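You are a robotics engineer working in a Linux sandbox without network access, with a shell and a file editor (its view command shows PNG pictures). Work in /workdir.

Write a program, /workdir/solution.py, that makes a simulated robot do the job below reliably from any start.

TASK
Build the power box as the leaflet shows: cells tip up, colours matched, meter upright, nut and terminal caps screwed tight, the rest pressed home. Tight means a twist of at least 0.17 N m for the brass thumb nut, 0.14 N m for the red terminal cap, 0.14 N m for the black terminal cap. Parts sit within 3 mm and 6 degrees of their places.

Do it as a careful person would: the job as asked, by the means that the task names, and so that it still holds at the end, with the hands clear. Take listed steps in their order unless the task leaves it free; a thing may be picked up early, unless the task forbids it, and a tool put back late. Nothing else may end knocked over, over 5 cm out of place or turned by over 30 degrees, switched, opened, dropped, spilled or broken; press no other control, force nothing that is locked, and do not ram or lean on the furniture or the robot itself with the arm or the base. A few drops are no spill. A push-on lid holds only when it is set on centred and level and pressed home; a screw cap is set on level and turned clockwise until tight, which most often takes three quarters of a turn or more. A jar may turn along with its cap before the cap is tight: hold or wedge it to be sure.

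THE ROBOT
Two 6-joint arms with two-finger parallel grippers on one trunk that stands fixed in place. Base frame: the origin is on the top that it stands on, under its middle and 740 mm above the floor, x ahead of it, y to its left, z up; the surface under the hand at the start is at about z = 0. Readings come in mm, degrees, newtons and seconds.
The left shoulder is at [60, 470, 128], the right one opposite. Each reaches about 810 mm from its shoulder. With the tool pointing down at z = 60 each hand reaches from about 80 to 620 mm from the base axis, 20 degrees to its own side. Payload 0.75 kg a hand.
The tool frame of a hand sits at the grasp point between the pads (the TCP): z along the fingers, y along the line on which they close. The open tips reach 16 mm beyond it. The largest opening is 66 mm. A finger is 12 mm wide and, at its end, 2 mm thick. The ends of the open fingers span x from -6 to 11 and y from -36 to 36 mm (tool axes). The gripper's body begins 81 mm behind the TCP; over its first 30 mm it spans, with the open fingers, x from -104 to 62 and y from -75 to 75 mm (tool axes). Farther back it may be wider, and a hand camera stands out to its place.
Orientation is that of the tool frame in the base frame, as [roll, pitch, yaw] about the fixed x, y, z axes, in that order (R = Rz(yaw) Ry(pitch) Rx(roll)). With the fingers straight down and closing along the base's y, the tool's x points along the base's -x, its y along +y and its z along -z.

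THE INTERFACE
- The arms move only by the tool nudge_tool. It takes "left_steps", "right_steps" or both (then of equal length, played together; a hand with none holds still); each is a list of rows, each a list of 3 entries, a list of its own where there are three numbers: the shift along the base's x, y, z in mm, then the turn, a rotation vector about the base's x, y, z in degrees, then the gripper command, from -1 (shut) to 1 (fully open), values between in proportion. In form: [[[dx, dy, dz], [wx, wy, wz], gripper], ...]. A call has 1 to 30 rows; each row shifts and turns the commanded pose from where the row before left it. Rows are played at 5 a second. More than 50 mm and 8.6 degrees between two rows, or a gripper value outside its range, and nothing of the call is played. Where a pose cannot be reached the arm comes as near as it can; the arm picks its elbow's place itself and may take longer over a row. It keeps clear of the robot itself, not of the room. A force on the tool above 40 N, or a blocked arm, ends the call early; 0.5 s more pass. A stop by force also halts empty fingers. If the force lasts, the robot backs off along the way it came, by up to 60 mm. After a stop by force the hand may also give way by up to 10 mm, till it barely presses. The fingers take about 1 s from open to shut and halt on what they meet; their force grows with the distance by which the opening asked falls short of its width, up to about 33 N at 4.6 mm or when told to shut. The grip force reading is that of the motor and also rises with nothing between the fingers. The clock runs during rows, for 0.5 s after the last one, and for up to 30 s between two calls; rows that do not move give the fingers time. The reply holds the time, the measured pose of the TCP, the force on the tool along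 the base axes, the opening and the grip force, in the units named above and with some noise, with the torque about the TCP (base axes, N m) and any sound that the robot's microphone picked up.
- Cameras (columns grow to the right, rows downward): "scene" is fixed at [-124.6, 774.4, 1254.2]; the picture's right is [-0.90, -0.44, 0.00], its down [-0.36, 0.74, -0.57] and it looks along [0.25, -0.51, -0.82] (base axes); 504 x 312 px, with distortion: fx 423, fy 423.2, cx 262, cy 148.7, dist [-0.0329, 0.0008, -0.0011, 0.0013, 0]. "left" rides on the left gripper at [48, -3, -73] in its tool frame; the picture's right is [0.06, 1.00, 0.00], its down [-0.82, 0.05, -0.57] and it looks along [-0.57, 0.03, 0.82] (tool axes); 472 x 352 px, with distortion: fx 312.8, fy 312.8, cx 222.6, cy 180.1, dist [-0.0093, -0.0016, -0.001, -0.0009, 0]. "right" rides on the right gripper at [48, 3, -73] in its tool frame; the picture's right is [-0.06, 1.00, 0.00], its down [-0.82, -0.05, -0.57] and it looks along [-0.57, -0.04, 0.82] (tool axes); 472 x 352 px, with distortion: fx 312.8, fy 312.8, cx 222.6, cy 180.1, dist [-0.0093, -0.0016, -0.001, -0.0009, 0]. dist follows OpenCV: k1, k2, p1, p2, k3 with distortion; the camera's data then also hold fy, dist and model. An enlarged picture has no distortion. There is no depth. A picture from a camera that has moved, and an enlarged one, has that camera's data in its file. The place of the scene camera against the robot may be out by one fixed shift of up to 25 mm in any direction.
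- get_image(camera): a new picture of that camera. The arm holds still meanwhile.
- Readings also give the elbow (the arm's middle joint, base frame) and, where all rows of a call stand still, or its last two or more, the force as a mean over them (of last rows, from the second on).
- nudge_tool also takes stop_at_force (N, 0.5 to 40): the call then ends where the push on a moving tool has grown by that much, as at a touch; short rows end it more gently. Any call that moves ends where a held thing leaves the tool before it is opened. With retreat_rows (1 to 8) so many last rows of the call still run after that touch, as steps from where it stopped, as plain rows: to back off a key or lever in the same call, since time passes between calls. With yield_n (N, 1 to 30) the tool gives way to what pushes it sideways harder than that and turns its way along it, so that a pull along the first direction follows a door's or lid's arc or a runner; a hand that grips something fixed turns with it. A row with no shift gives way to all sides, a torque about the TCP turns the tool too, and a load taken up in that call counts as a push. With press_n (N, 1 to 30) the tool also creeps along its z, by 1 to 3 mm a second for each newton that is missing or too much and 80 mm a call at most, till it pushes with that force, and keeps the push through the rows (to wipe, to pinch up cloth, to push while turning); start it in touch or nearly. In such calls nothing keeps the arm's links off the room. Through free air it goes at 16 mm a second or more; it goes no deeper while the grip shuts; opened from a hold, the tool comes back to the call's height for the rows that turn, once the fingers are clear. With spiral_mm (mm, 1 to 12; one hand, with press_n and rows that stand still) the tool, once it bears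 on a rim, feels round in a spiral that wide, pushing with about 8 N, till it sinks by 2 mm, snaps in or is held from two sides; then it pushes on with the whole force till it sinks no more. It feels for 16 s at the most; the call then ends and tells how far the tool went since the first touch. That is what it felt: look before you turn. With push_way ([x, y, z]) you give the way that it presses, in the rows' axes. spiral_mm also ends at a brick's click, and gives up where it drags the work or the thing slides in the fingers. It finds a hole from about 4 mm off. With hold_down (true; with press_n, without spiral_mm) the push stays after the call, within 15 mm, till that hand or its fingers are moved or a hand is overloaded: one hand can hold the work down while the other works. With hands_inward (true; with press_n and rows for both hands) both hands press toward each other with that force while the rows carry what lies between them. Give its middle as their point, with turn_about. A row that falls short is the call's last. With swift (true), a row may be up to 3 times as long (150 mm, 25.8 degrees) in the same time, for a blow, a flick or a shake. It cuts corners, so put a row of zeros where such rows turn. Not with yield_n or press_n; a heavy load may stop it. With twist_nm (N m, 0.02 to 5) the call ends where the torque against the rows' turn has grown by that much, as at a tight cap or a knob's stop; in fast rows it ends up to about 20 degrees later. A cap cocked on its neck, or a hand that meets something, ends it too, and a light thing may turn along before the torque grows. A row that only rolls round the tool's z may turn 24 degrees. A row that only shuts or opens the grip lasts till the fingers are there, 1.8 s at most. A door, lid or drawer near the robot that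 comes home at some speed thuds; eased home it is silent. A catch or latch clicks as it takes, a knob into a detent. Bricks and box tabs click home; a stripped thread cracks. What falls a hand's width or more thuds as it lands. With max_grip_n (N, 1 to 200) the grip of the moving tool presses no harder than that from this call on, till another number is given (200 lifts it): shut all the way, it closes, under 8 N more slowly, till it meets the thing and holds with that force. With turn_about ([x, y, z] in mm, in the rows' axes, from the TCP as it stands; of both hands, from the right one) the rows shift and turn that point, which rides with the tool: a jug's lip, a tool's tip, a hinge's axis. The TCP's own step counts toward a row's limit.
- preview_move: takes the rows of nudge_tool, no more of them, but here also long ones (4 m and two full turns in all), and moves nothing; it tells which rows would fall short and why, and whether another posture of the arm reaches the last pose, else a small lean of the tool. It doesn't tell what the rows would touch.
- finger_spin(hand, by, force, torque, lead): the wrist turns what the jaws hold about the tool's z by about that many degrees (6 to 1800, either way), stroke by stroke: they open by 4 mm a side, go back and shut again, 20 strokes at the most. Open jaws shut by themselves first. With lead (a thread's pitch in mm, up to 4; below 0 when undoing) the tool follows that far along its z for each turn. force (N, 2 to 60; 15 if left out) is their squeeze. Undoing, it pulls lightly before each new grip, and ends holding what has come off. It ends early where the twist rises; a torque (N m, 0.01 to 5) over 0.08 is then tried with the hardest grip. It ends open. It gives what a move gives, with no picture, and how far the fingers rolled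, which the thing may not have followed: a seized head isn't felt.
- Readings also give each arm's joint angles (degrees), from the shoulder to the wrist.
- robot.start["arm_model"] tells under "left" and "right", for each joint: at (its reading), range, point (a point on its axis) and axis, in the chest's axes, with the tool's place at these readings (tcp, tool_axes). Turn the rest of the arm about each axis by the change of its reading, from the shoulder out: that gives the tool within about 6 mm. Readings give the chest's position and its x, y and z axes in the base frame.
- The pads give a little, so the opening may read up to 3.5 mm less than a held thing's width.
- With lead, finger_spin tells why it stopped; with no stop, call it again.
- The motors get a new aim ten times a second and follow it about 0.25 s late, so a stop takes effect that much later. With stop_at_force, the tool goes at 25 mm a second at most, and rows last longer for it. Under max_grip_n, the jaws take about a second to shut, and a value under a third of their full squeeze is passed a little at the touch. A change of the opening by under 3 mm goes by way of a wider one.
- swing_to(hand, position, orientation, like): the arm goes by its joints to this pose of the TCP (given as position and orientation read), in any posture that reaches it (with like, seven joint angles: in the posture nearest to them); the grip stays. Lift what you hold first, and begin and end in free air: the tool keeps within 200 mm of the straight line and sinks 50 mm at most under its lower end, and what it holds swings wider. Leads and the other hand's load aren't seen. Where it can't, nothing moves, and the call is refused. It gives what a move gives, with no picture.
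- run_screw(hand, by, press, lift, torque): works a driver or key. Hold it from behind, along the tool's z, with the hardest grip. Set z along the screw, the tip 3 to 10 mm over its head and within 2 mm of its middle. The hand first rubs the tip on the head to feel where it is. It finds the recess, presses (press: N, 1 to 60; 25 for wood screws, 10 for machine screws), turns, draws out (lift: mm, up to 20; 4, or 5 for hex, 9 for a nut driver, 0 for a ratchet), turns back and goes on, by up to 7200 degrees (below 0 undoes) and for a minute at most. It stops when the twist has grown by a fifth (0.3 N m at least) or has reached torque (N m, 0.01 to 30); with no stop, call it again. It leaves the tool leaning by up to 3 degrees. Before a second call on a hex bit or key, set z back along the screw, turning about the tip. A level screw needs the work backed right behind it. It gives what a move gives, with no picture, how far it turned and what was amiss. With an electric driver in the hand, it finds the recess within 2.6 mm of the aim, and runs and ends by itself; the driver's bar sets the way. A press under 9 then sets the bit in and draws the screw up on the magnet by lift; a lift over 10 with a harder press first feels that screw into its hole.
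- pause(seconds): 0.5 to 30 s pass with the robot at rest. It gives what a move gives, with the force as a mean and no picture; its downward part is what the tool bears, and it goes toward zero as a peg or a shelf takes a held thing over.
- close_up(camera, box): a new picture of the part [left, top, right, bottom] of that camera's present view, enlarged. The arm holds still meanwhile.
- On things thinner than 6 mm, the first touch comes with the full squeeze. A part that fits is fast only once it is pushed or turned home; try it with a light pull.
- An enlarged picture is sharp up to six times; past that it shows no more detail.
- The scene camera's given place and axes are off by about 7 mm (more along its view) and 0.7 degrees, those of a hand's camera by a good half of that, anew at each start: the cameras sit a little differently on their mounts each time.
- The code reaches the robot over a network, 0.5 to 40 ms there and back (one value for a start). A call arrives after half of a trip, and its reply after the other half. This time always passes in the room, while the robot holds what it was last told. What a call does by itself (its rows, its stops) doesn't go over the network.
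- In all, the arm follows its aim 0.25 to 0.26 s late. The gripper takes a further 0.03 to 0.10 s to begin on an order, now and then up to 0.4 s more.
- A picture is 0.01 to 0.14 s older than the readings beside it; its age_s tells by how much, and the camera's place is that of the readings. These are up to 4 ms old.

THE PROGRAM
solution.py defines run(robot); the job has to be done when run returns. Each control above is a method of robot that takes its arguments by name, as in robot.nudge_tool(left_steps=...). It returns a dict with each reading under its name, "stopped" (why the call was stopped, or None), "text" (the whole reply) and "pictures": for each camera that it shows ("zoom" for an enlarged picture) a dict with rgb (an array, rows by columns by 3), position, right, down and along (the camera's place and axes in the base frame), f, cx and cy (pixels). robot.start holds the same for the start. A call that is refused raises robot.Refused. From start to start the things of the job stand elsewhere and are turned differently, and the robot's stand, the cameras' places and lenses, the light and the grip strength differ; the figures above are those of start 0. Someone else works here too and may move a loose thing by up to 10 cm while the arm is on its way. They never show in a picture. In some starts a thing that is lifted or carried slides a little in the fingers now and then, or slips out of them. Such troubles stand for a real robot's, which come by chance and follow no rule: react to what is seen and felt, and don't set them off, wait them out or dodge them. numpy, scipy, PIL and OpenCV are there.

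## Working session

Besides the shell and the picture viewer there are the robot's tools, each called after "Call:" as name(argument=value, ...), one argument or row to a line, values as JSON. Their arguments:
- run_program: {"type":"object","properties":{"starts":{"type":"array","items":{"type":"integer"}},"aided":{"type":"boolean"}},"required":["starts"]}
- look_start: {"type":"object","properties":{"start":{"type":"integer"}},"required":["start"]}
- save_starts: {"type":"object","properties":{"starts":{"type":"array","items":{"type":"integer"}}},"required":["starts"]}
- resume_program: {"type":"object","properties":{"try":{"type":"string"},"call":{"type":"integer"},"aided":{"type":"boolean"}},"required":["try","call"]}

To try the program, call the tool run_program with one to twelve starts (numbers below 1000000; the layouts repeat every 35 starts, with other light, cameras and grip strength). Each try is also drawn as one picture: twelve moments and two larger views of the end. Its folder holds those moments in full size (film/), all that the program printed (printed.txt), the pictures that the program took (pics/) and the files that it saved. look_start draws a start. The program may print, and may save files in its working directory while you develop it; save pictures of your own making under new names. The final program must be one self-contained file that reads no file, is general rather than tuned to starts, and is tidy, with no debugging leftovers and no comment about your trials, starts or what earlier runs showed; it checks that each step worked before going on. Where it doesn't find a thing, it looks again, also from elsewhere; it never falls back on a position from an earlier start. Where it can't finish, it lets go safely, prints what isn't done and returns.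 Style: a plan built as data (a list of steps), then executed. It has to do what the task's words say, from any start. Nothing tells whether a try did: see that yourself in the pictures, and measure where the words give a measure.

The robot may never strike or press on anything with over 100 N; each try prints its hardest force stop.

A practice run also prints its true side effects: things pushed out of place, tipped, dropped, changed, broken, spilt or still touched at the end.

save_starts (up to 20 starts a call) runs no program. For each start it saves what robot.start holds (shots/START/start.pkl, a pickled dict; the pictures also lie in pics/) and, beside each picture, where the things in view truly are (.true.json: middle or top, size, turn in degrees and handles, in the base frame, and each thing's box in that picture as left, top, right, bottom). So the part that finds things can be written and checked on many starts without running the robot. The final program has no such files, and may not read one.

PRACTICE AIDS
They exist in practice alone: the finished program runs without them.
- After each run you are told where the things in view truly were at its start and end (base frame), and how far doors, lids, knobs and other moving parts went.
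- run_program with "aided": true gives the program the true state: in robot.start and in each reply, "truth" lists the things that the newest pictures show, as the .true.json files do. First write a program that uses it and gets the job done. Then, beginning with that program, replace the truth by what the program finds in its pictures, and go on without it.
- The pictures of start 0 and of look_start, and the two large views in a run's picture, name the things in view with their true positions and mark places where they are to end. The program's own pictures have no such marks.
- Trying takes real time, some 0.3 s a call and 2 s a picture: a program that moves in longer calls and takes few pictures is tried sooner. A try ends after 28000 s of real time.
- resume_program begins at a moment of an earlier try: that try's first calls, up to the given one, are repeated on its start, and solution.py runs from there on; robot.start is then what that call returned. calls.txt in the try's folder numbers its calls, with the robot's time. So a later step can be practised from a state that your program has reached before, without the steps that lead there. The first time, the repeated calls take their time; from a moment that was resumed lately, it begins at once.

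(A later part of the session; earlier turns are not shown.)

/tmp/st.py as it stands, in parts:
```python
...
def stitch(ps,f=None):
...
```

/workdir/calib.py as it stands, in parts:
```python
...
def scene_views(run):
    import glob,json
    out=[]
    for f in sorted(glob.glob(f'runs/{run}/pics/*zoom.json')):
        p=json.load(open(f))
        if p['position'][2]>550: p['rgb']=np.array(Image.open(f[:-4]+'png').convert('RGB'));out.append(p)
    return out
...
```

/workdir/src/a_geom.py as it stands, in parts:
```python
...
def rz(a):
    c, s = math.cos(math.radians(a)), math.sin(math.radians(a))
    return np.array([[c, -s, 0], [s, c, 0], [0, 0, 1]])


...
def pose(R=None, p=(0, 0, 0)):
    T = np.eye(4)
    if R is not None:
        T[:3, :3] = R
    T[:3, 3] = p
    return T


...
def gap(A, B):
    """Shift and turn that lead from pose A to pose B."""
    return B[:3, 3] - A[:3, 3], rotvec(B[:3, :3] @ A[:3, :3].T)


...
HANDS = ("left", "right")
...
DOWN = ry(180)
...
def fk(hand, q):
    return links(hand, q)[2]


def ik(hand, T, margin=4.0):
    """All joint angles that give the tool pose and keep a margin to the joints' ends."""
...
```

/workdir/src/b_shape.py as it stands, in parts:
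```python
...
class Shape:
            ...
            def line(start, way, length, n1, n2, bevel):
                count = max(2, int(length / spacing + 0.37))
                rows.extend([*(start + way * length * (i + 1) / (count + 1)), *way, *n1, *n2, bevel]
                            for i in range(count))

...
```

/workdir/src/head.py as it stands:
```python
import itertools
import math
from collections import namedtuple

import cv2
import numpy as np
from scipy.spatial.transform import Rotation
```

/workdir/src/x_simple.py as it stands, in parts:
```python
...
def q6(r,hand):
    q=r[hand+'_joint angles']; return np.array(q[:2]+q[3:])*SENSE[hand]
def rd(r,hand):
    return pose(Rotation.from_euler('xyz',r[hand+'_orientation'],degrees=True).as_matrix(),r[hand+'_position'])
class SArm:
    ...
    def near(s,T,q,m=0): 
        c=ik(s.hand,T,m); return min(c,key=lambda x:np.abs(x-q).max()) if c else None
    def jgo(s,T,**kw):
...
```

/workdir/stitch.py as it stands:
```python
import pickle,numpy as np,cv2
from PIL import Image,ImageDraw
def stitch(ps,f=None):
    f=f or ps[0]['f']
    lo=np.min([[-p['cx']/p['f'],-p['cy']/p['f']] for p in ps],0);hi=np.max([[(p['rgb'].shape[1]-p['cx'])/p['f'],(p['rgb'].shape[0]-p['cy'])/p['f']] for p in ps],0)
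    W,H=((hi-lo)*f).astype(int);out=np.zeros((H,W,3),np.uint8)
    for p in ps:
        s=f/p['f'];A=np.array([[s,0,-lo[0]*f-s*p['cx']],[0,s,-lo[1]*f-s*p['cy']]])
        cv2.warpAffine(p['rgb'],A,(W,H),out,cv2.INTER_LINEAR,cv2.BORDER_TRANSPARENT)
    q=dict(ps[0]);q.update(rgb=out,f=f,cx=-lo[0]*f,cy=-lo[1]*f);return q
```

```bash
cd /workdir && cat src/d_vision.py calib.py
```

```text
# ---------------------------------------------------------------- pictures and model fitting

TONE_AXES = np.array([[1 / 3, 1 / 3, 1 / 3], [1.0, -1.0, 0.0], [0.45, 0.45, -0.9]], np.float32)


def tone(rgb):
    """Log brightness and two colour differences, the latter nearly free of shadows."""
    return np.log(np.asarray(rgb, np.float32) + 12) @ TONE_AXES.T


class View:
    """One picture without distortion, its camera's pose, and a mask of what the fingers hide."""

    def __init__(self, picture, camera=None):
        self.rgb, self.f = np.ascontiguousarray(picture["rgb"]), picture["f"]
        self.centre = np.array([picture["cx"], picture["cy"]]) - PIXEL_ORIGIN
        self.size = np.array(self.rgb.shape[1::-1])
        u, _, v = np.linalg.svd(np.column_stack([picture[k] for k in ("right", "down", "along")]))
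        self.read = pose(u @ v, picture["position"])
        self.camera = self.read if camera is None else camera
        self.hidden = np.zeros(self.rgb.shape[:2], np.uint8)
        self.smooth = cv2.GaussianBlur(self.rgb.astype(np.float32), (0, 0), 0.8)
        self.tones = {}

    def tone(self, blur):
        if blur not in self.tones:
            self.tones[blur] = tone(cv2.GaussianBlur(self.rgb.astype(np.float32), (0, 0), blur))
        return self.tones[blur]

    def project(self, points):
        local = apply(inv(self.camera), points)
        return local[..., :2] / np.maximum(local[..., 2:], 1.0) * self.f + self.centre

    def rays(self, pixels):
        flat = (np.asarray(pixels, float) - self.centre) / self.f
        return np.concatenate([flat, np.ones_like(flat[..., :1])], -1) @ self.camera[:3, :3].T

    def on_level(self, pixels, z):
        """Where the pixels' rays meet the level plane at height z."""
        rays, eye = self.rays(pixels), self.camera[:3, 3]
        return eye + rays * ((z - eye[2]) / np.minimum(rays[..., 2:], -1e-3))

    def shows(self, pixels, border=3):
        u, v = np.clip(np.round(pixels), 0, self.size - 1).astype(int).T
        return np.all((pixels > border) & (pixels < self.size - 1 - border), axis=-1) & (self.hidden[v, u] == 0)

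    def scale(self, point):
        """Pixels for each mm at a point."""
        return self.f / max(apply(inv(self.camera), point)[2], 20.0)


def sample(image, pixels):
    return cv2.remap(image, pixels.astype(np.float32), None, cv2.INTER_LINEAR, borderMode=cv2.BORDER_REPLICATE)


def render(bodies, eye, rays):
    """Depth, shaded colour and body number along each ray; bodies are (shape, pose) pairs."""
    depth, colour, owner = np.full(len(rays), np.inf), np.full((len(rays), 3), np.nan), np.full(len(rays), -1)
    ways = unit(rays)
    for number, (shape, T) in enumerate(bodies):
        middle = apply(T, shape.middle) - eye
        some = np.flatnonzero(middle @ middle - (ways @ middle) ** 2 < shape.radius ** 2)
        if len(some):
            t, prism, flat = shape.cast(apply(inv(T), eye), rays[some] @ T[:3, :3])
            first = t < depth[some]
            light = np.where(flat[first], 0.65 + 0.35 * abs(T[2, 2]), 0.9 - 0.25 * abs(T[2, 2]))
            some = some[first]
            depth[some], colour[some], owner[some] = t[first], shape.colours[prism[first]] * light[:, None], number
    return depth, colour, owner


def outline_of(view, shape, T, others=(), ground=WOOD, pitch=7.0):
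    """The edges of a body that the view should show, about pitch pixels apart."""
    if isinstance(shape, Jaws):
        return Outline(view, *shape.rims(), T)
    eye, bodies = view.camera[:3, 3], [(shape, T), *others]
    spacing = 1.5 ** round(math.log(max(pitch / view.scale(apply(T, shape.middle)), 0.7), 1.5))
    outside, points, ways = shape.edges(apply(inv(T), eye), spacing)
    rays = apply(T, outside) - eye
    across = np.cross(unit(rays), ways @ T[:3, :3].T)
    keep = view.shows(view.project(rays + eye)) & (norm(across) > 0.2)
    keep[keep] = (1 - render(bodies, eye, rays[keep])[0]) * norm(rays[keep]) < 0.3
    points, ways, rays, across = points[keep], ways[keep], rays[keep], unit(across[keep])
    far = norm(rays)
    nudge = across * np.maximum(0.1, 0.6 * far / view.f)[:, None]
    depth, colour, _ = render(bodies, eye, np.concatenate([rays - nudge, rays + nudge]))
    if ground is not None:
        colour[np.isinf(depth)] = ground
    step = np.diff(tone(colour).reshape(2, len(rays), 3), axis=0)[0]
    keep = ~((norm(step) < 0.05) & ((depth.reshape(2, len(rays)).max(0) - 1) * far < 1 + 6 * norm(nudge)))
    return Outline(view, points[keep], ways[keep], step[keep], T)


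class Outline:
    """Edge points of one body in one view, with the change of tone that is expected across each."""

    def __init__(self, view, points, ways, step, T):
        keep = view.shows(view.project(apply(T, points)))
        self.view, self.points, self.ways, step = view, points[keep], ways[keep], step[keep]
        self.signed = norm(step) > 0.5
        self.step = np.where(self.signed[:, None], unit(step), 0.0).astype(np.float32)
        self.weight = np.where(self.signed, 1.0, np.where(np.isnan(step[:, 0]), 0.7, 0.3))

    def pixels(self, T):
        """Pixel and unit normal of each point."""
        at = self.view.project(apply(T, self.points))
        along = unit(self.view.project(apply(T, self.points + 0.1 * self.ways)) - at)
        return at, np.column_stack([-along[:, 1], along[:, 0]])

    def strength(self, slope, blur):
        """How well slopes of tone (points by places by 3) look like these edges, as a step of tone."""
        size = norm(slope) + 1e-6
        along = np.maximum(np.sum(slope * self.step[:, None], -1), 0)
        return np.where(self.signed[:, None], along * np.minimum(1.5 * along / size, 1), size) * 2.5 * math.hypot(blur, 1.2)

    def seek(self, T, reach):
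        """Up to three edges near each point: their offsets along its normal and their worth from 0 to 1."""
        at, normal = self.pixels(T)
        offsets = np.arange(-reach - 2, reach + 3.0)
        grid = at[:, None] + normal[:, None] * offsets[:, None]
        side = normal[:, None, ::-1] * [1.6, -1.6]
        smooth = self.view.smooth
        rgb = (sample(smooth, grid) + sample(smooth, grid + side) + sample(smooth, grid - side)) / 3
        level = cv2.blur(rgb, (9, 1), borderType=cv2.BORDER_REPLICATE) + 12
        change = (rgb[:, 2:] - rgb[:, :-2]) / 2
        strength = self.strength(change / level[:, 1:-1] @ TONE_AXES.T, 0.8)
        steep = norm(change @ TONE_AXES.T)
        left, mid, right = steep[:, :-2], steep[:, 1:-1], steep[:, 2:]
        worth = np.where((mid >= left) & (mid > right), strength[:, 1:-1] ** 2, 0)
        worth = worth / (worth + 0.3 ** 2)
        place = offsets[2:-2] + 0.5 * (right - left) / np.maximum(2 * mid - left - right, 1e-6)
        best = np.argsort(-worth, axis=1)[:, :3]
        return at, normal, np.take_along_axis(place, best, 1), np.take_along_axis(worth, best, 1)

    def slide(self, T, reach):
        """The shift in the picture, up to reach pixels, under which the edges fit best, and how well."""
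        at, normal = self.pixels(T)
        stride = max(1.5, reach / 14)
        blur = 1.2 if stride < 2.5 else 2.5
        steps = np.arange(-reach, reach + 0.1, stride)
        shifts = np.stack(np.meshgrid(steps, steps), -1).reshape(-1, 2)
        grid, image = at[:, None] + shifts, self.view.tone(blur)
        slope = (sample(image, grid + normal[:, None]) - sample(image, grid - normal[:, None])) / 2
        worth = self.strength(slope, blur) ** 2
        score = self.weight @ (worth / (worth + 0.4 ** 2)) / self.weight.sum()
        best = np.argmax(score * (1 - 0.1 * (norm(shifts) / reach) ** 2))
        return shifts[best], score[best]


Fit = namedtuple("Fit", "T score count information")


def spread(across, turn, up=None, lean=None, axes=np.eye(3)):
    """Information on a pose whose shifts (mm) and turns (degrees) are known that well; up and turn go by z."""
    sigma = np.array([across, across, up or across, lean or turn, lean or turn, turn])
    frame = np.kron(np.eye(2), axes)
    return frame @ np.diag(sigma ** -2.0) @ frame.T


def moved(T, pivot, change):
    """The pose after a shift and a turn (six numbers) about a point of its body."""
    return shift(*change[:3]) @ about(rot(change[3:]), apply(T, pivot)) @ T


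def change_between(A, B, pivot):
    return np.concatenate([apply(B, pivot) - apply(A, pivot), gap(A, B)[1]])


def edge_slopes(view, points, normals, pivot):
    """Pixels that each edge point moves along its normal for each mm and degree that its body moves."""
    R = view.camera[:3, :3]
    local = (points - view.camera[:3, 3]) @ R
    depth = local[:, 2:]
    push = np.column_stack([normals, -np.sum(normals * local[:, :2], 1) / depth[:, 0]]) * (view.f / depth) @ R.T
    return np.column_stack([push, np.radians(np.cross(points - pivot, push))])


def fit(views, shape, guess, prior, others=(), reaches=(10, 5, 3), ground=WOOD, start=None, pitch=7.0):
    """The pose near a guess at which the shape's edges lie on edges of the pictures."""
    T, score, count, seen = (guess if start is None else start), 0.0, 0, np.zeros((6, 6))
    for reach in reaches:
        outlines = [o for o in (outline_of(v, shape, T, others, ground, pitch) for v in views) if len(o.points) > 5]
        if not outlines:
            return Fit(T, 0.0, 0, np.zeros((6, 6)))
        sought = [o.seek(T, reach) for o in outlines]
        weights = np.concatenate([o.weight for o in outlines])
        worth = np.concatenate([s[3] for s in sought])
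        count = len(weights)
        for width in np.maximum(reach * np.array([0.6, 0.45, 0.3, 0.2]), 0.8):
            misses = np.concatenate([place - np.sum((o.view.project(apply(T, o.points)) - at) * normal, 1)[:, None]
                                     for o, (at, normal, place, _) in zip(outlines, sought)])
            J = np.concatenate([edge_slopes(o.view, apply(T, o.points), s[1], apply(T, shape.middle))
                                for o, s in zip(outlines, sought)])
            share = worth * np.exp(-0.5 * np.minimum((misses / width) ** 2, 60))
            share *= (weights / (share.sum(1) + 0.25))[:, None] / (width ** 2 * max(1.0, count / 150))
            seen = J.T @ (J * share.sum(1)[:, None])
            pull = J.T @ np.sum(share * misses, 1) + prior @ change_between(T, guess, shape.middle)
            T = moved(T, shape.middle, np.linalg.solve(seen + prior, pull))
        score = weights @ np.max(worth * np.exp(-0.5 * np.minimum((misses / 1.3) ** 2, 60)), 1) / weights.sum()
    return Fit(T, score, count, seen)


def slid(view, shape, T, reach, others=(), ground=WOOD):
    """The pose moved across the view, by up to reach mm, to where its edges fit best, and how well."""
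    middle = apply(T, shape.middle)
    scale = view.scale(middle)
    outline = outline_of(view, shape, T, others, ground, max(8.0, shape.radius * scale / 10))
    if len(outline.points) < 8:
        return T, 0.0
    pixels, score = outline.slide(T, max(3.0, reach * scale))
    return shift(*(view.camera[:3, :2] @ pixels / scale)) @ T, score


import pickle,time
from PIL import Image
from stitch import stitch
exec(open('src/head.py').read()+open('src/a_geom.py').read()+open('src/b_shape.py').read())
PIXEL_ORIGIN=0.5
WOOD=(165,122,75);BLACK=(35,35,35);GREY=(140,138,130);RED=(175,35,28);BLUE=(35,85,165);YELLOW=(200,160,25);STEEL=(120,115,110);OLIVE=(68,80,40);BRASS=(130,95,15);GREEN=(35,130,70);WHITE=(215,208,190);ORANGE=(210,100,30)
exec(open('src/d_vision.py').read())
np.set_printoptions(suppress=True,precision=2,linewidth=200)
def draw(view,shape,T,img=None,k=1):
    if img is None: img=cv2.resize((255*(view.rgb/255.)**.6).astype(np.uint8),None,fx=k,fy=k)
    o=outline_of(view,shape,T,pitch=4)
    if len(o.points)==0: return img
    for p,s in zip((o.pixels(T)[0]+.5)*k-.5,o.signed):
        cv2.circle(img,(int(p[0]*16),int(p[1]*16)),10,(0,255,255) if s else (255,0,255),-1,cv2.LINE_AA,4)
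    return img
def bundle(build,par,free,obs,iters=8,reach=(8,6,4,4,3,3,3,3),sig=3.,priors=None):
    """obs: list of [views,T]"""
    par=dict(par);p0=dict(par);T0=[o[1].copy() for o in obs]
    for it in range(iters):
        rc=reach[min(it,len(reach)-1)]
        sh=build(**par);n=len(free);N=n+6*len(obs)
        shs=[build(**{**par,k:par[k]+1e-4}) for k in free]
        H=np.zeros((N,N));g=np.zeros(N);sc=[]
        for i,ob in enumerate(obs):
            vs,T=ob
            for v in vs:
                o=outline_of(v,sh,T,pitch=5)
                if len(o.points)<5: continue
                eye=apply(inv(T),v.camera[:3,3]);sp=1.5 ** round(math.log(max(5/v.scale(apply(T,sh.middle)),0.7),1.5))
                allp=sh.edges(eye,sp)[1]
                from scipy.spatial import cKDTree
                idx=cKDTree(allp).query(o.points)[1]
                at,nrm,place,worth=o.seek(T,rc);w=max(.8,rc*.35)
                share=worth*np.exp(-.5*(place/w)**2);share*=(o.weight/(share.sum(1)+.25))[:,None]/w**2
                J=np.zeros((len(at),N))
                J[:,n+6*i:n+6*i+6]=edge_slopes(v,apply(T,o.points),nrm,apply(T,sh.middle))
                for j,s2 in enumerate(shs):
                    e=s2.edges(eye,sp)[1]
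                    if len(e)==len(allp): J[:,j]=np.sum((v.project(apply(T,e[idx]))-at)*nrm,1)/1e-4
                J[np.abs(J)>500]=0
                H+=J.T@(J*share.sum(1)[:,None]);g+=J.T@np.sum(share*place,1)
                sc.append(o.weight@np.max(worth*np.exp(-.5*(place/1.3)**2),1)/o.weight.sum())
            P=spread(30,10) if priors is None else priors
            s_=slice(n+6*i,n+6*i+6);H[s_,s_]+=P;g[s_]+=P@change_between(T,T0[i],sh.middle)
        for j,k in enumerate(free): H[j,j]+=1/sig**2;g[j]+=(p0[k]-par[k])/sig**2
        d=np.linalg.solve(H,g)
        for j,k in enumerate(free): par[k]+=d[j]
        for i,ob in enumerate(obs): ob[1]=moved(ob[1],sh.middle,d[n+6*i:n+6*i+6])
    sd=np.sqrt(np.diag(np.linalg.inv(H)))
    print('score %.2f'%np.mean(sc),' '.join(f'{k}={par[k]:.2f}({sd[j]:.2f})' for j,k in enumerate(free)))
    return par
def base(dl=192,dw=102,h1=12,h2=20,cx=-52,cp=26,cy=22,co=26,ci=20,ch=36,rd=6,rh=96,fx=26,fp=22,fy=-24,fa=12,fb=32,fia=6,fib=25,fh=32,qx=29,qp=17,qy=24,qa=26,qi=18,qh=30,gx=80,gy=0,ga=14,gb=60,gia=7,gib=52,gh=32,bv=1,sb=.2,L=210,W=122,rp=26):
    return Shape(box(0,0,L,W,0,h1,BLACK,bv),box(0,0,dl,dw,h1,h2,GREY,bv),
      *[disc(cx+i*cp,j*cy,co,h2,ch,BLACK,sb,[disc(cx+i*cp,j*cy,ci)]) for i in(-1,0,1) for j in(-1,1)],
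      *[disc(cx+i*rp,0,rd,h2,rh if i else 106,None,1) for i in(-1,0,1)],
      *[box(fx+i*fp,fy,fa,fb,h2,fh,c,sb,[box(fx+i*fp,fy,fia,fib)]) for i,c in((-1,RED),(0,BLUE),(1,YELLOW))],
      *[box(qx+i*qp,qy,qa,qa,h2,qh,BLACK,sb,[box(qx+i*qp,qy,qi,qi)]) for i in(-1,1)],
      box(gx,gy,ga,gb,h2,gh,BLACK,sb,[box(gx,gy,gia,gib)]))
def defaults(f):
    import inspect
    return {k:v.default for k,v in inspect.signature(f).parameters.items()}
def sheet(ims,cols,out='/tmp/a.png',w=None):
    h=max(i.shape[0] for i in ims);ww=max(i.shape[1] for i in ims)
    M=np.zeros((h*((len(ims)+cols-1)//cols),ww*cols,3),np.uint8)
    for k,i in enumerate(ims): M[h*(k//cols):h*(k//cols)+i.shape[0],ww*(k%cols):ww*(k%cols)+i.shape[1]]=i
    if w: M=cv2.resize(M,None,fx=w/M.shape[1],fy=w/M.shape[1],interpolation=cv2.INTER_AREA)
    Image.fromarray(M).save(out)
def hood(L=200,W=110,H=108,th=4,hx=75,hy=28,hd=29.5,kx=35,kd=6,kh=120,tx=-70,ty=28,td=21,tz=111,sd=6,sz=123,ba=12,bb=80,bz=122,pb=10,bv=2):
    return Shape(box(0,0,L,W,0,H-th,(105,95,70),0,[box(0,0,L-6,W-6)]),box(0,0,L,W,H-th,H,OLIVE,0,[disc(hx,j*hy,hd) for j in(-1,1)]),
      disc(kx,0,kd,H,kh,None,.8),*[disc(tx,j*ty,td,H,tz,c,.3) for j,c in((-1,RED),(1,BLACK))],*[disc(tx,j*ty,sd,tz,sz,BRASS,1) for j in(-1,1)],
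      box(0,0,ba,bb,bz,136,BLACK,bv),*[box(0,j*(bb-pb)/2,ba,pb,H,bz,BLACK,1) for j in(-1,1)])
def scene_views(run):
    import glob,json
    out=[]
    for f in sorted(glob.glob(f'runs/{run}/pics/*zoom.json')):
        p=json.load(open(f))
        if p['position'][2]>550: p['rgb']=np.array(Image.open(f[:-4]+'png').convert('RGB'));out.append(p)
    return out
def cell(b0=55,b1=62.5,h=64,td=8,bv=.8,d=18):
    return Shape(disc(0,0,d,0,b0,GREEN,bv*0),disc(0,0,d,b0,b1,WHITE),disc(0,0,d,b1,h,GREEN,bv),disc(0,0,td,h,65,(110,110,110)))
def fuse(c,z=12,a=3,b=24,bv=1):
    return Shape(box(0,0,9,29,z,33,c,bv),box(0,0,a,b,0,z,None,0))
def relay(z=12,a=16,bv=1.5,o=17,i=14.5):
    return Shape(box(0,0,25,25,z,36,BLACK,bv),box(0,0,a,a,0,z,BLACK,.5),box(0,0,o,o,36,36.1,WHITE,0,[box(0,0,i,i)]))
def charger(z=12,a=4,b=50,bv=1,t=16):
    return Shape(box(0,0,t,66,z,55,(150,148,145),bv),box(0,0,a,b,0,z,(25,75,35),.3))
def plate(hd=7.5,hp=30,sy=22,sl=70,sw=9,bv=.3):
    return Shape(box(0,0,80,60,0,8,ORANGE,bv,[disc(i*hp,0,hd) for i in(-1,0,1)]),*[box(0,j*sy,sl,sw,8,8.1,(120,60,25)) for j in(-1,1)])
def nut(z=5,d=25,hd=7,bd=14):
    return Shape(disc(0,0,d,z,15,BRASS,0,[disc(0,0,hd)]),disc(0,0,bd,0,z,BRASS,0,[disc(0,0,hd)]))
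def gauge(c,z=14,bd=28,bv=1):
    return Shape(disc(0,0,36,z,26,c,bv),disc(0,0,bd,0,z,BLACK,.5))
def cap(c,d=24,h=18,bv=1.5):
    return Shape(disc(0,0,d,0,h,c,bv))

class Jaws:
    def __init__(s,opening=66,xa=5,xb=-5,z=16,y0=0,t=2,ox=.33,oy=.5,ix=.3,iy=.1):
        s.middle=np.zeros(3);s.radius=50
        h=opening/2+y0
        A,B,C=np.array([xa,h,z]),np.array([xb,h,z]),np.array([xa,h+t,z])
        P=[];W=[]
        for a,b,n in ((C+np.array([ox,oy,-1])*30,C,30),(C,A,2),(A,B,14),(B,B+np.array([-ix,iy,-1])*45,30)):
            p=a+(b-a)*np.linspace(0,1,n+2)[1:-1,None];w=np.tile(unit(b-a),(n,1))
            P+=[p,p*[1,-1,1]];W+=[w,-w*[1,-1,1]]
        s.P=np.concatenate(P);s.W=np.concatenate(W)
    def rims(s): return s.P,s.W,np.tile([1.,.2,.3],(len(s.P),1))
    def edges(s,*a): return s.P,s.P,s.W
exec(open('src/x_simple.py').read())
```

View /workdir/start0/pics/000_scene.png

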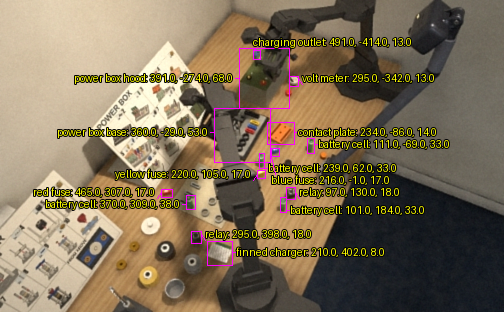

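```bash
cd /workdir && cat stitch.py mont.py stats.py; sed -n '/^def run/,$p' solution.py; ls runs runs/008_start1 shots/0 shots/0/pics; python3 -c "
import json
d=json.load(open('shots/0/pics/000_scene.true.json'))
print(d if isinstance(d,dict) and len(str(d))<6000 else str(d)[:6000])"
```

```text
import pickle,numpy as np,cv2
from PIL import Image,ImageDraw
def stitch(ps,f=None):
    f=f or ps[0]['f']
    lo=np.min([[-p['cx']/p['f'],-p['cy']/p['f']] for p in ps],0);hi=np.max([[(p['rgb'].shape[1]-p['cx'])/p['f'],(p['rgb'].shape[0]-p['cy'])/p['f']] for p in ps],0)
    W,H=((hi-lo)*f).astype(int);out=np.zeros((H,W,3),np.uint8)
    for p in ps:
        s=f/p['f'];A=np.array([[s,0,-lo[0]*f-s*p['cx']],[0,s,-lo[1]*f-s*p['cy']]])
        cv2.warpAffine(p['rgb'],A,(W,H),out,cv2.INTER_LINEAR,cv2.BORDER_TRANSPARENT)
    q=dict(ps[0]);q.update(rgb=out,f=f,cx=-lo[0]*f,cy=-lo[1]*f);return q
import sys,glob
from PIL import Image, ImageDraw
def mont(files,cols,out,scale=1.0,label=True):
    ims=[Image.open(f).convert('RGB') for f in files]
    ims=[i.resize((int(i.width*scale),int(i.height*scale)),Image.LANCZOS) for i in ims]
    w=max(i.width for i in ims);h=max(i.height for i in ims)
    rows=(len(ims)+cols-1)//cols
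    M=Image.new('RGB',(w*cols,h*rows))
    d=ImageDraw.Draw(M)
    for k,i in enumerate(ims):
        M.paste(i,(w*(k%cols),h*(k//cols)))
        if label: d.text((w*(k%cols)+2,h*(k//cols)+2),files[k].split('/')[-1][:-4],fill=(255,255,0))
    M.save(out)
if __name__=='__main__':
    out,cols,scale=sys.argv[1],int(sys.argv[2]),float(sys.argv[3])
    mont(sys.argv[4:],cols,out,scale)
import json,glob
for s in range(36):
    seen={}
    for c in ['scene','left','right']:
        d=json.load(open(f'shots/{s}/pics/000_{c}.true.json'))
        for t in d['things']:
            seen[(t['name'],tuple(t['centre']))]=t
    print('== start',s)
    print('; '.join(f"{t['name'].replace('power box ','').replace('battery ','')} {[int(x) for x in t['centre']]} y{int(t['yaw'])}"+(f" T{t['tilt']}" if t['tilt'] else '') for t in seen.values()))
def run(robot):
    L,R=SArm(robot,'left'),SArm(robot,'right')
    base=[t for t in robot.start['truth'] if t['name']=='power box base'][0]
    c=np.array(base['centre']);c[2]=20
    rng=np.random.default_rng(int(c[0]*7+c[1]+500))
    log=[]
    def rec(name,a,ps): log.append((name,a.hand,{k:v for k,v in a.r.items() if k not in('pictures','truth','text')},ps,a.cmd))
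    full=lambda a:robot.close_up(camera=a.hand,box=[0,0,472,352])['pictures']['zoom']
    R.jgo(pose(DOWN,[300,-400,300]))
    for a,s in ((L,1),(R,-1)):
        a.jgo(pose(rz(-s*30)@ry(25)@DOWN,[280,s*250,250]))
        for g in (1,0,-1,1):
            a.path([],g=g,hold=6)
            try: rec('finger',a,[full(a),a.pic(1.6,(222,150))])
            except robot.Refused as e: LOG(e); rec('finger',a,[a.pic(1.05),a.pic(1.6,(222,150))])
        n=0
        while n<30:
            d=rng.uniform(270,480)
            T=a.lookat(c,d,heading(c-SHOULDER[a.hand])+rng.uniform(-70,70),rng.uniform(15,55),rng.uniform(-150,150)*rng.choice([.3,1]))
            q=a.near(T,np.array([0,0,90,0,90,0]),8)
            if q is None or q[1]<-12 or q[4]<25 or T[2,2]>-.55: continue
            P=apply(T,[[0,0,16]]+[[x,y,-81] for x in(-110,65) for y in(-75,75)])
            if P[:,2].min()<(165 if s<0 else 135) or P[:,0].max()>500 or np.hypot(P[:,0],P[:,1]).min()<130: continue
            a.jgo(T,hold=4);n+=1
            rec('base',a,[a.pic(d/190)])
            if n%10==0:
                for v in ([4,0,0],[-4,0,0],[0,4,0],[0,-4,0],[0,0,6],[0,0,-6]):
                    a.by(np.array(v)*2,hold=2);rec('step',a,[a.pic(d/190)])
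                for w in (8,-8):
                    a.go(a.cmd@pose(rz(w)),hold=2);rec('step',a,[a.pic(d/190)])
        a.jgo(pose(DOWN,[300,400*s,300]))
    if abs(c[0]-348)<.5:
        L.jgo(L.lookat([330,-200,340],520,-80,88))
        for yaw,g in ((10,1),(100,1),(100,-1),(55,1)):
            R.jgo(pose(rz(yaw)@DOWN,[330,-200,250]),g=g,hold=6)
            rec('hand',R,[L.pic(1.5),L.pic(3.5,(222,150))])
    pickle.dump((base,log),open('log.pkl','wb'))
runs:
002_start1
004_start1
005_start1
006_start1
006_start17
006_start2
007_start1
008_start1
009_start0
009_start10
009_start15
009_start17
009_start29
009_start8

runs/008_start1:
calls.txt
film
film.png
log.pkl
log.txt
pics
printed.txt
solution.py

shots/0:
pics
start.pkl

shots/0/pics:
000_left.json
000_left.png
000_left.true.json
000_right.json
000_right.png
000_right.true.json
000_scene.json
000_scene.png
000_scene.true.json
{'time_s': 0.0, 'things': [{'name': 'power box base', 'centre': [360.0, -29.0, 53.0], 'size': [210.0, 122.0, 106.0], 'yaw': -89.0, 'tilt': 0, 'foot_top_z': [0.0, 106.0], 'box': [214, 108, 270, 162]}, {'name': 'battery cell', 'centre': [239.0, 62.0, 33.0], 'size': [18.0, 18.0, 65.0], 'yaw': 71.0, 'tilt': 0, 'foot_top_z': [0.0, 65.0], 'box': [259, 153, 264, 168]}, {'name': 'battery cell', 'centre': [370.0, 309.0, 38.0], 'size': [18.0, 18.0, 65.0], 'yaw': 142.0, 'tilt': 0, 'foot_top_z': [5.0, 70.0], 'box': [186, 195, 195, 209]}, {'name': 'battery cell', 'centre': [101.0, 184.0, 33.0], 'size': [18.0, 18.0, 65.0], 'yaw': 83.0, 'tilt': 0, 'foot_top_z': [0.0, 65.0], 'box': [280, 197, 286, 212]}, {'name': 'battery cell', 'centre': [111.0, -69.0, 33.0], 'size': [18.0, 18.0, 65.0], 'yaw': -42.0, 'tilt': 0, 'foot_top_z': [0.0, 65.0], 'box': [307, 138, 314, 153]}, {'name': 'contact plate', 'centre': [234.0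, -86.0, 14.0], 'size': [80.0, 60.0, 8.0], 'yaw': -98.0, 'tilt': 0, 'foot_top_z': [10.0, 18.0], 'box': [267, 122, 294, 144]}, {'name': 'brass thumb nut', 'centre': [458.0, 11.0, 8.0], 'size': [25.0, 25.0, 15.0], 'yaw': -93.0, 'tilt': 0, 'foot_top_z': [0.0, 15.0]}, {'name': 'red fuse', 'centre': [465.0, 307.0, 17.0], 'size': [9.0, 29.0, 33.0], 'yaw': -48.0, 'tilt': 0, 'foot_top_z': [0.0, 33.0], 'box': [161, 189, 172, 197]}, {'name': 'blue fuse', 'centre': [216.0, -1.0, 17.0], 'size': [9.0, 29.0, 33.0], 'yaw': -49.0, 'tilt': 0, 'foot_top_z': [0.0, 33.0], 'box': [271, 148, 279, 156]}, {'name': 'yellow fuse', 'centre': [220.0, 105.0, 17.0], 'size': [9.0, 29.0, 33.0], 'yaw': 139.0, 'tilt': 0, 'foot_top_z': [0.0, 33.0], 'box': [257, 170, 265, 178]}, {'name': 'relay', 'centre': [97.0, 130.0, 18.0], 'size': [25.0, 25.0, 36.0], 'yaw': -140.0, 'tilt': 0, 'foot_top_z': [0.0, 36.0], 'box': [286, 187, 295, 199]}, {'name': 'relay', 'centre': [295.0, 398.0, 18.0], 'size': [25.0, 25.0, 36.0], 'yaw': 44.0, 'tilt': 0, 'foot_top_z': [0.0, 36.0], 'box': [191, 231, 201, 243]}, {'name': 'finned charger', 'centre': [210.0, 402.0, 8.0], 'size': [16.0, 66.0, 55.0], 'yaw': 95.0, 'tilt': 90, 'foot_top_z': [0.0, 16.0], 'box': [207, 241, 232, 265]}, {'name': 'power box hood', 'centre': [391.0, -274.0, 68.0], 'size': [200.0, 110.0, 136.0], 'yaw': -90.0, 'tilt': 0, 'foot_top_z': [0.0, 136.0], 'handles': [[391.0, -274.0, 129.0]], 'box': [239, 48, 289, 108]}, {'name': 'volt meter', 'centre': [295.0, -342.0, 13.0], 'size': [36.0, 36.0, 26.0], 'yaw': 140.0, 'tilt': 0, 'foot_top_z': [0.0, 26.0], 'box': [289, 76, 298, 86]}, {'name': 'charging outlet', 'centre': [491.0, -414.0, 13.0], 'size': [36.0, 36.0, 26.0], 'yaw': -158.0, 'tilt': 0, 'foot_top_z': [0.0, 26.0], 'box': [253, 50, 260, 59]}]}
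```

```bash
cd /workdir && cat > /tmp/m.py <<'E'
exec(open('calib.py').read())
ps=scene_views('005_start1')
q=stitch(ps,f=1300)
print(q['rgb'].shape)
Image.fromarray(q['rgb']).save('/tmp/a.png')
E
OMP_NUM_THREADS=1 PYTHONPATH=. python3 /tmp/m.py
cat > /tmp/s.py <<'E'
import json,numpy as np
for s in range(35):
    seen={}
    for c in ['scene','left','right']:
        d=json.load(open(f'shots/{s}/pics/000_{c}.true.json'))
        for t in d['things']: seen[(t['name'],tuple(t['centre']))]=t
    T=list(seen.values())
    b=[t for t in T if 'base' in t['name']][0];h=[t for t in T if 'hood' in t['name']]
    r=lambda c:(int(np.hypot(c[0]-60,c[1]-470)),int(np.hypot(c[0]-60,c[1]+470)))
    print(s,'B',[int(x) for x in b['centre'][:2]],int(b['yaw']),r(b['centre']),'H',([int(x) for x in h[0]['centre'][:2]],int(h[0]['yaw'])) if h else '', 'lie:',' '.join(t['name'].split()[-1][:3]+str(int(t['foot_top_z'][0])) for t in T if t['tilt']),'far:',' '.join(t['name'].split()[-1][:3]+str(min(r(t['centre']))) for t in T if min(r(t['centre']))>570 and t is not b))
E
python3 /tmp/s.py
```

```text
0 B [360, -29] -89 (582, 533) H ([391, -274], -90) lie: cha0 far: nut607
1 B [352, 8] -94 (546, 560) H ([511, -340], -96) lie: fus0 cha0 far: cel610
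2 B [342, -2] -90 (549, 546) H ([370, -237], -85) lie: fus0 cha4 far: fus623
3 B [347, 4] 87 (547, 554) H ([490, -238], 173) lie: rel4 cha0 far: 
4 B [343, -24] -89 (569, 528) H ([495, -410], -54) lie: cel-4 cha0 far: cha592
5 B [273, -79] -85 (588, 445) H ([371, -326], -82) lie: cel-4 cha0 far: rel583
6 B [345, -10] -90 (558, 541) H ([478, -348], -32) lie: fus0 cha0 far: cel578
7 B [410, -190] -107 (747, 448) H ([540, -563], 101) lie: cha0 far: cel612
8 B [345, 42] -90 (514, 585) H ([410, -187], -91) lie: cel-4 cha0 far: 
9 B [345, 40] -90 (515, 584) H ([405, -190], -99) lie: cha0 far: 
10 B [239, -71] -179 (569, 437) H ([472, -346], -117) lie: cha0 far: 
11 B [364, -1] -93 (560, 558) H ([410, -272], -21) lie: cha0 far: 
12 B [345, -10] -90 (558, 541) H ([487, -313], -81) lie: cel-4 cel-3 cha0 far: 
13 B [404, -24] -104 (601, 563) H ([410, -272], -86) lie: fus5 cha0 far: 
14 B [347, -127] -178 (662, 447) H ([385, -310], -90) lie: cha0 far: 
15 B [334, 25] 87 (522, 565) H ([403, -208], -94) lie: cha0 far: 
16 B [345, -16] 84 (563, 536) H ([519, -324], 23) lie: cha0 far: 
17 B [348, -18] -89 (566, 535) H ([552, -338], -38) lie: cel-4 cha0 far: cel592 rel572
18 B [340, -18] -91 (562, 531) H ([469, -336], 97) lie: cel-4 cha0 far: 
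19 B [332, -1] -87 (543, 542) H ([496, -351], 102) lie: cha0 far: 
20 B [266, 21] -38 (494, 532) H ([503, -302], 1) lie: cel-4 cel-2 cel-4 rel0 far: 
21 B [371, 20] -96 (547, 580) H ([387, -314], -4) lie: rel0 cha0 far: 
22 B [382, -15] -91 (582, 557) H ([457, -345], -12) lie: cha0 far: fus576
23 B [327, -23] -173 (560, 520) H ([535, -333], -102) lie: cha0 far: rel591
24 B [340, 33] -95 (519, 575) H ([500, -311], -19) lie: cha0 far: 
25 B [355, 35] -89 (525, 584) H ([417, -256], -85) lie: cha0 far: 
26 B [342, -34] -158 (577, 519) H ([423, -263], -85) lie: cel-2 rel0 cha0 far: 
27 B [225, -20] 78 (517, 479) H ([435, -260], -90) lie: cha0 far: rel616
28 B [295, 40] -90 (490, 561) H ([417, -299], 106) lie: cha0 far: rel580
29 B [217, -83] -23 (574, 417) H ([444, -384], 13) lie: fus0 cha-2 far: 
30 B [353, -130] -164 (667, 448) H ([460, -516], -154) lie: cha0 far: 
31 B [327, 77] -93 (475, 608) H ([391, -214], -91) lie: cel-4 cha0 far: 
32 B [345, 40] -90 (515, 584) H ([401, -235], -85) lie: cha0 far: 
33 B [325, 9] -92 (531, 547) H ([521, -323], -67) lie: cha0 far: 
34 B [295, 40] -90 (490, 561) H ([496, -335], -61) lie: cha0 far: Traceback (most recent call last):
  File "/tmp/m.py", line 1, in <module>
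    exec(open('calib.py').read())
    ~~~~^^^^^^^^^^^^^^^^^^^^^^^^^
  File "<string>", line 3, in <module>
  File "/workdir/stitch.py", line 1, in <module>
    import pickle,numpy as np,cv2
ModuleNotFoundError: No module named 'cv2'
```

View /tmp/a.png

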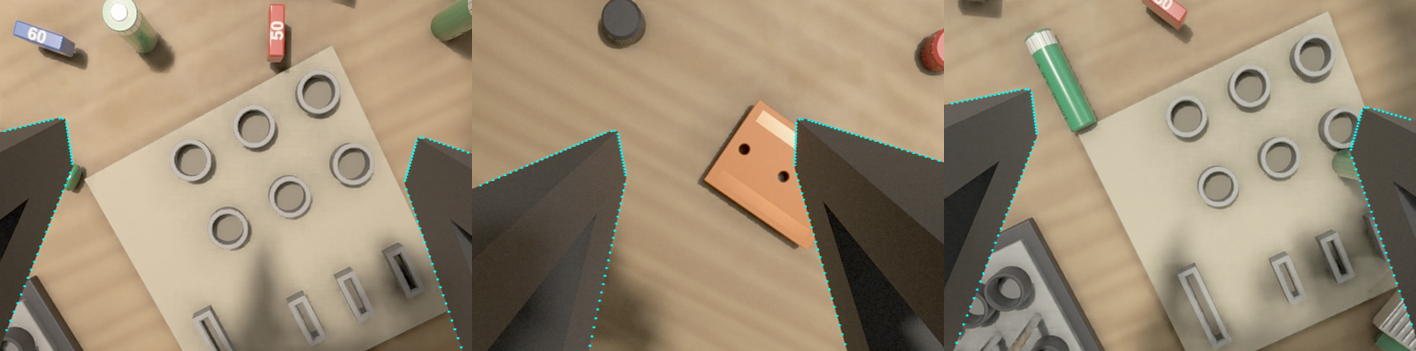

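```bash
cd /workdir && echo $PYTHONPATH && cat > py <<'E'
#!/bin/bash
cd /workdir; OMP_NUM_THREADS=1 OPENBLAS_NUM_THREADS=1 PYTHONPATH=$PYTHONPATH:/workdir exec python3 "$@"
E
chmod +x py; ./py /tmp/m.py
```

```text
(969, 1046, 3)
```

View /tmp/a.png

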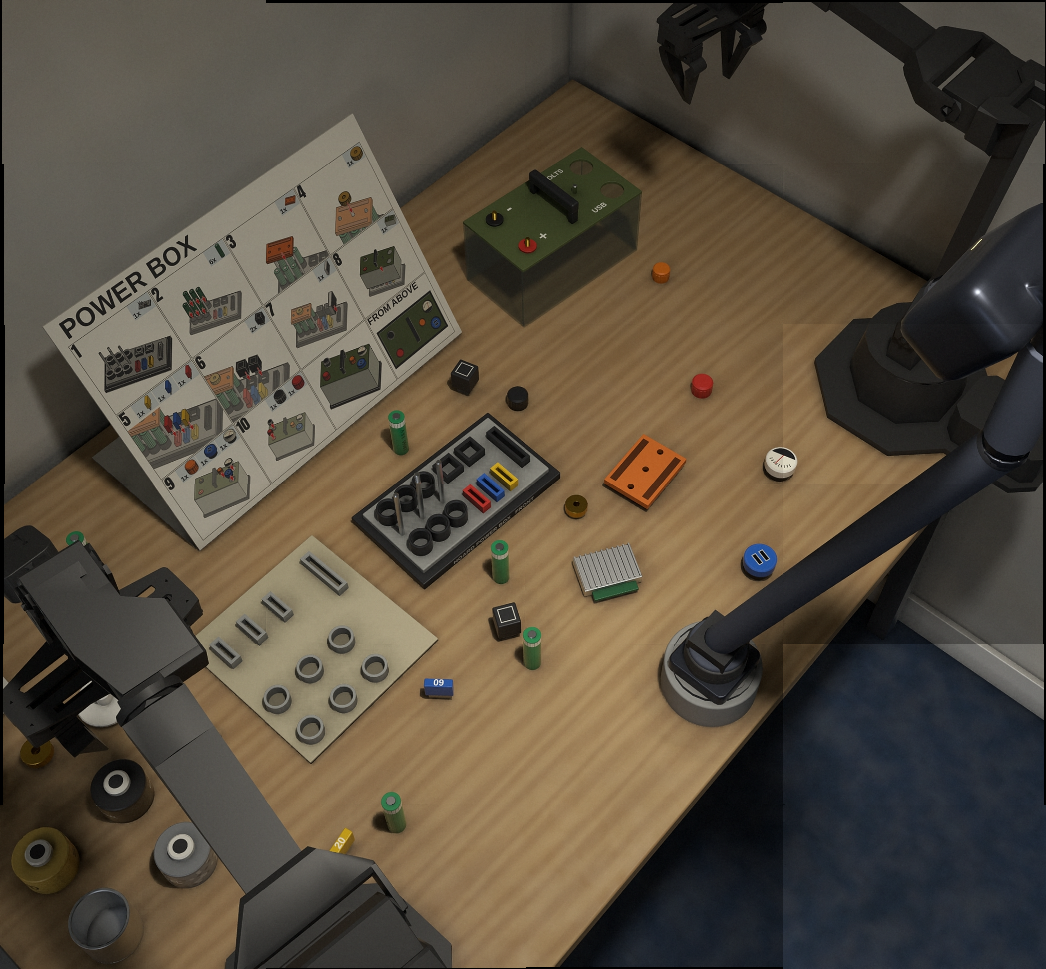

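```bash
cd /workdir && cat > /tmp/e.py <<'E'
def run(robot):
    base=[t for t in robot.start['truth'] if t['name']=='power box base'][0]
    rng=np.random.default_rng(int(base['centre'][0]*7+base['centre'][1]+500))
    A={h:SArm(robot,h) for h in HANDS}
    A['left'].jgo(pose(rz(-50)@DOWN,[345,130,175]),hold=8)
    A['right'].jgo(pose(rz(40)@DOWN,[250,-220,175]),hold=8)
    q0={h:a.near(a.cmd,q6(a.r,h)) for h,a in A.items()}
    log=[]
    def step(dq,tag,hold=0):
        kw={}
        for h,a in A.items():
            T=fk(h,q0[h]+dq);d,w=gap(a.cmd,T);a.cmd=T
            kw[h+'_steps']=[[d.tolist(),w.tolist(),1]]+[[[0,0,0],[0,0,0],1]]*hold
        r=robot.nudge_tool(**kw)
        log.append((tag,{h:q0[h]+dq for h in HANDS},{k:v for k,v in r.items() if k not in('pictures','truth','text')}))
    sc=np.array([1,1,1,3,3,3.])
    tri=lambda n:np.r_[np.arange(1,n+1),np.arange(n-1,-n-1,-1),np.arange(-n+1,1)]/n
    for t in tri(20): step(sc*t*.8,'tri')
    for t in tri(6): step(sc*t*1.2,'tri2')
    dq=np.zeros(6)
    for i in range(70):
        dq=.9*dq+rng.normal(size=6)*.35*sc;step(dq,'rnd')
        if i%5==0:
            step(dq,'hold');step(dq,'hold')
    pickle.dump(log,open('log.pkl','wb'))
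E
cat src/head.py src/a_geom.py src/x_simple.py /tmp/e.py > solution.py
```

```text
(no output)
```

Call:
run_program(
  starts=[1,8],
  aided=true,
)

```text
start 1: the program ran to its end; ended at 155 s after 204 calls; force stops 0; side effects: none; picture: runs/010_start1/film.png
truly, at the start (base frame, mm): power box base middle [352.0, 8.0, 53.0], turned -94.0 degrees; battery cell middle [474.0, 313.0, 33.0], turned -118.0 degrees; battery cell middle [137.0, 320.0, 33.0], turned 171.0 degrees; battery cell middle [591.0, 337.0, 33.0], turned -126.0 degrees; battery cell middle [247.0, 49.0, 33.0], turned -28.0 degrees; battery cell middle [451.0, -1.0, 33.0], turned -97.0 degrees; battery cell middle [153.0, 104.0, 33.0], turned -67.0 degrees; contact plate middle [212.0, -157.0, 14.0], turned -85.0 degrees; brass thumb nut middle [241.0, -70.0, 8.0], turned 137.0 degrees; red fuse middle [342.0, 391.0, 5.0], turned -109.0 degrees; blue fuse middle [199.0, 195.0, 17.0], turned -51.0 degrees; relay middle [456.0, -116.0, 18.0], turned -165.0 degrees; relay middle [198.0, 93.0, 18.0], turned -33.0 degrees; finned charger middle [159.0, -28.0, 8.0], turned -32.0 degrees; power box hood middle [511.0, -340.0, 68.0], turned -96.0 degrees; volt meter middle [100.0, -266.0, 13.0], turned 14.0 degrees
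truly, at the end (base frame, mm): power box base middle [352.0, 8.0, 53.0], turned -94.0 degrees; battery cell middle [474.0, 313.0, 33.0], turned -118.0 degrees; battery cell middle [137.0, 320.0, 33.0], turned 171.0 degrees; battery cell middle [591.0, 337.0, 33.0], turned -126.0 degrees; battery cell middle [247.0, 49.0, 33.0], turned -28.0 degrees; battery cell middle [451.0, -1.0, 33.0], turned -97.0 degrees; battery cell middle [153.0, 104.0, 33.0], turned -67.0 degrees; contact plate middle [212.0, -157.0, 14.0], turned -85.0 degrees; brass thumb nut middle [241.0, -70.0, 8.0], turned 137.0 degrees; red fuse middle [342.0, 391.0, 5.0], turned -109.0 degrees; blue fuse middle [199.0, 195.0, 17.0], turned -51.0 degrees; yellow fuse middle [155.0, 374.0, 17.0], turned -169.0 degrees; relay middle [456.0, -116.0, 18.0], turned -165.0 degrees; relay middle [198.0, 93.0, 18.0], turned -33.0 degrees; finned charger middle [159.0, -28.0, 8.0], turned -32.0 degrees; power box hood middle [511.0, -340.0, 68.0], turned -96.0 degrees

start 8: the program ran to its end; ended at 155 s after 204 calls; force stops 0; side effects: none; picture: runs/010_start8/film.png
truly, at the start (base frame, mm): power box base middle [345.0, 42.0, 53.0], turned -90.0 degrees; battery cell middle [288.0, 461.0, 33.0], turned 145.0 degrees; battery cell middle [212.0, 207.0, 9.0], turned 91.0 degrees; battery cell middle [341.0, 356.0, 38.0], turned 180.0 degrees; battery cell middle [357.0, 455.0, 33.0], turned 132.0 degrees; battery cell middle [244.0, 43.0, 33.0], turned -76.0 degrees; battery cell middle [539.0, 312.0, 33.0], turned -125.0 degrees; contact plate middle [240.0, -176.0, 14.0], turned -97.0 degrees; brass thumb nut middle [145.0, 45.0, 8.0], turned -94.0 degrees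; red fuse middle [202.0, 285.0, 17.0], turned -60.0 degrees; blue fuse middle [395.0, 409.0, 17.0], turned -108.0 degrees; yellow fuse middle [520.0, 440.0, 17.0], turned -84.0 degrees; relay middle [451.0, 58.0, 18.0], turned -71.0 degrees; relay middle [136.0, 184.0, 18.0], turned -30.0 degrees; finned charger middle [477.0, 362.0, 11.0], turned -180.0 degrees; power box hood middle [410.0, -187.0, 68.0], turned -91.0 degrees
truly, at the end (base frame, mm): power box base middle [345.0, 42.0, 53.0], turned -90.0 degrees; battery cell middle [288.0, 461.0, 33.0], turned 145.0 degrees; battery cell middle [212.0, 207.0, 9.0], turned 91.0 degrees; battery cell middle [341.0, 356.0, 38.0], turned 180.0 degrees; battery cell middle [357.0, 455.0, 33.0], turned 132.0 degrees; battery cell middle [244.0, 43.0, 33.0], turned -76.0 degrees; battery cell middle [539.0, 312.0, 33.0], turned -125.0 degrees; contact plate middle [240.0, -176.0, 14.0], turned -97.0 degrees; brass thumb nut middle [145.0, 45.0, 8.0], turned -94.0 degrees; red fuse middle [202.0, 285.0, 17.0], turned -60.0 degrees; blue fuse middle [395.0, 409.0, 17.0], turned -108.0 degrees; yellow fuse middle [520.0, 440.0, 17.0], turned -84.0 degrees; relay middle [451.0, 58.0, 18.0], turned -71.0 degrees; relay middle [136.0, 184.0, 18.0], turned -30.0 degrees; finned charger middle [477.0, 362.0, 11.0], turned -180.0 degrees; power box hood middle [410.0, -187.0, 68.0], turned -91.0 degrees
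```

```bash
cd /workdir; ./py -c "import matplotlib" ; cat > plot.py <<'E'
import numpy as np,cv2
from PIL import Image
COL=[(0,0,0),(220,0,0),(0,140,0),(0,0,220),(200,120,0),(160,0,160),(0,150,150)]
def panel(series,title='',w=400,h=200,dots=True):
    im=np.full((h,w,3),255,np.uint8)
    series=[(np.arange(len(s)),np.asarray(s)) if not isinstance(s,tuple) else (np.asarray(s[0]),np.asarray(s[1])) for s in series]
    X=np.concatenate([s[0] for s in series]);Y=np.concatenate([s[1] for s in series])
    x0,x1,y0,y1=X.min(),X.max()+1e-9,Y.min(),Y.max()+1e-9
    P=lambda x,y:np.c_[35+(x-x0)/(x1-x0)*(w-42),h-14-(y-y0)/(y1-y0)*(h-28)].astype(int)
    if y0<0<y1: a=P(np.array([x0,x1]),np.zeros(2));cv2.line(im,tuple(map(int,a[0])),tuple(map(int,a[1])),(200,200,200))
    for i,(x,y) in enumerate(series):
        p=P(x,y);cv2.polylines(im,[p.astype(np.int32)],False,COL[i%7],1,cv2.LINE_AA)
        if dots:
            for q in p: cv2.circle(im,(int(q[0]),int(q[1])),1,COL[i%7],-1)
    t=lambda s,x,y:cv2.putText(im,s,(x,y),0,.33,(0,0,0),1,cv2.LINE_AA)
    t(title,60,10);t('%.3g'%y1,0,16);t('%.3g'%y0,0,h-14);t('%.3g'%x0,30,h-2);t('%.3g'%x1,w-35,h-2)
    return im
def grid(ps,cols,out='/tmp/a.png'):
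    while len(ps)%cols: ps=ps+[np.full_like(ps[0],255)]
    Image.fromarray(np.vstack([np.hstack(ps[i:i+cols]) for i in range(0,len(ps),cols)])).save(out)
E
cat > /tmp/f.py <<'E'
exec(open('calib.py').read());from plot import *
ps=[]
for run,h in (('010_start1','left'),('010_start8','right')):
    L=pickle.load(open(f'runs/{run}/log.pkl','rb'))
    qc=np.array([l[1][h] for l in L]);tag=np.array([l[0] for l in L])
    q=np.array([min(ik(h,rd(l[2],h),0),key=lambda x:np.abs(x-q6(l[2],h)).max()) for l in L]);qr=np.array([q6(l[2],h) for l in L])
    print(qc[0],(q-qr).mean(0),(q-qr).std(0))
    for j in range(6): ps.append(panel([(qc[tag==t,j]-qc[0,j],q[tag==t,j]-qc[0,j]) for t in('tri','tri2')],f'{run} {h} q{j+1}',250,220))
    for j in range(6):
        i=np.flatnonzero(tag=='rnd');k=np.flatnonzero(tag=='hold')
        ps.append(panel([(np.sort(qc[m,j]-q[m-1,j]),(q[m,j]-q[m-1,j])[np.argsort(qc[m,j]-q[m-1,j])]) for m in(i,k)],'move vs cmd-q',250,220))
grid(ps,6)
E
./py /tmp/f.py
```

```text
[-49.99  16.98  77.45   0.12  85.76   0.09] [ 0.   -0.04  0.04  0.   -0.04 -0.04] [0.03 0.04 0.06 0.04 0.05 0.05]
[ 52.81  -7.52 108.84   0.12  78.88  12.89] [-0.   -0.05  0.05 -0.01 -0.04  0.05] [0.04 0.04 0.04 0.04 0.05 0.05]Traceback (most recent call last):
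  File "<string>", line 1, in <module>
    import matplotlib
ModuleNotFoundError: No module named 'matplotlib'
```

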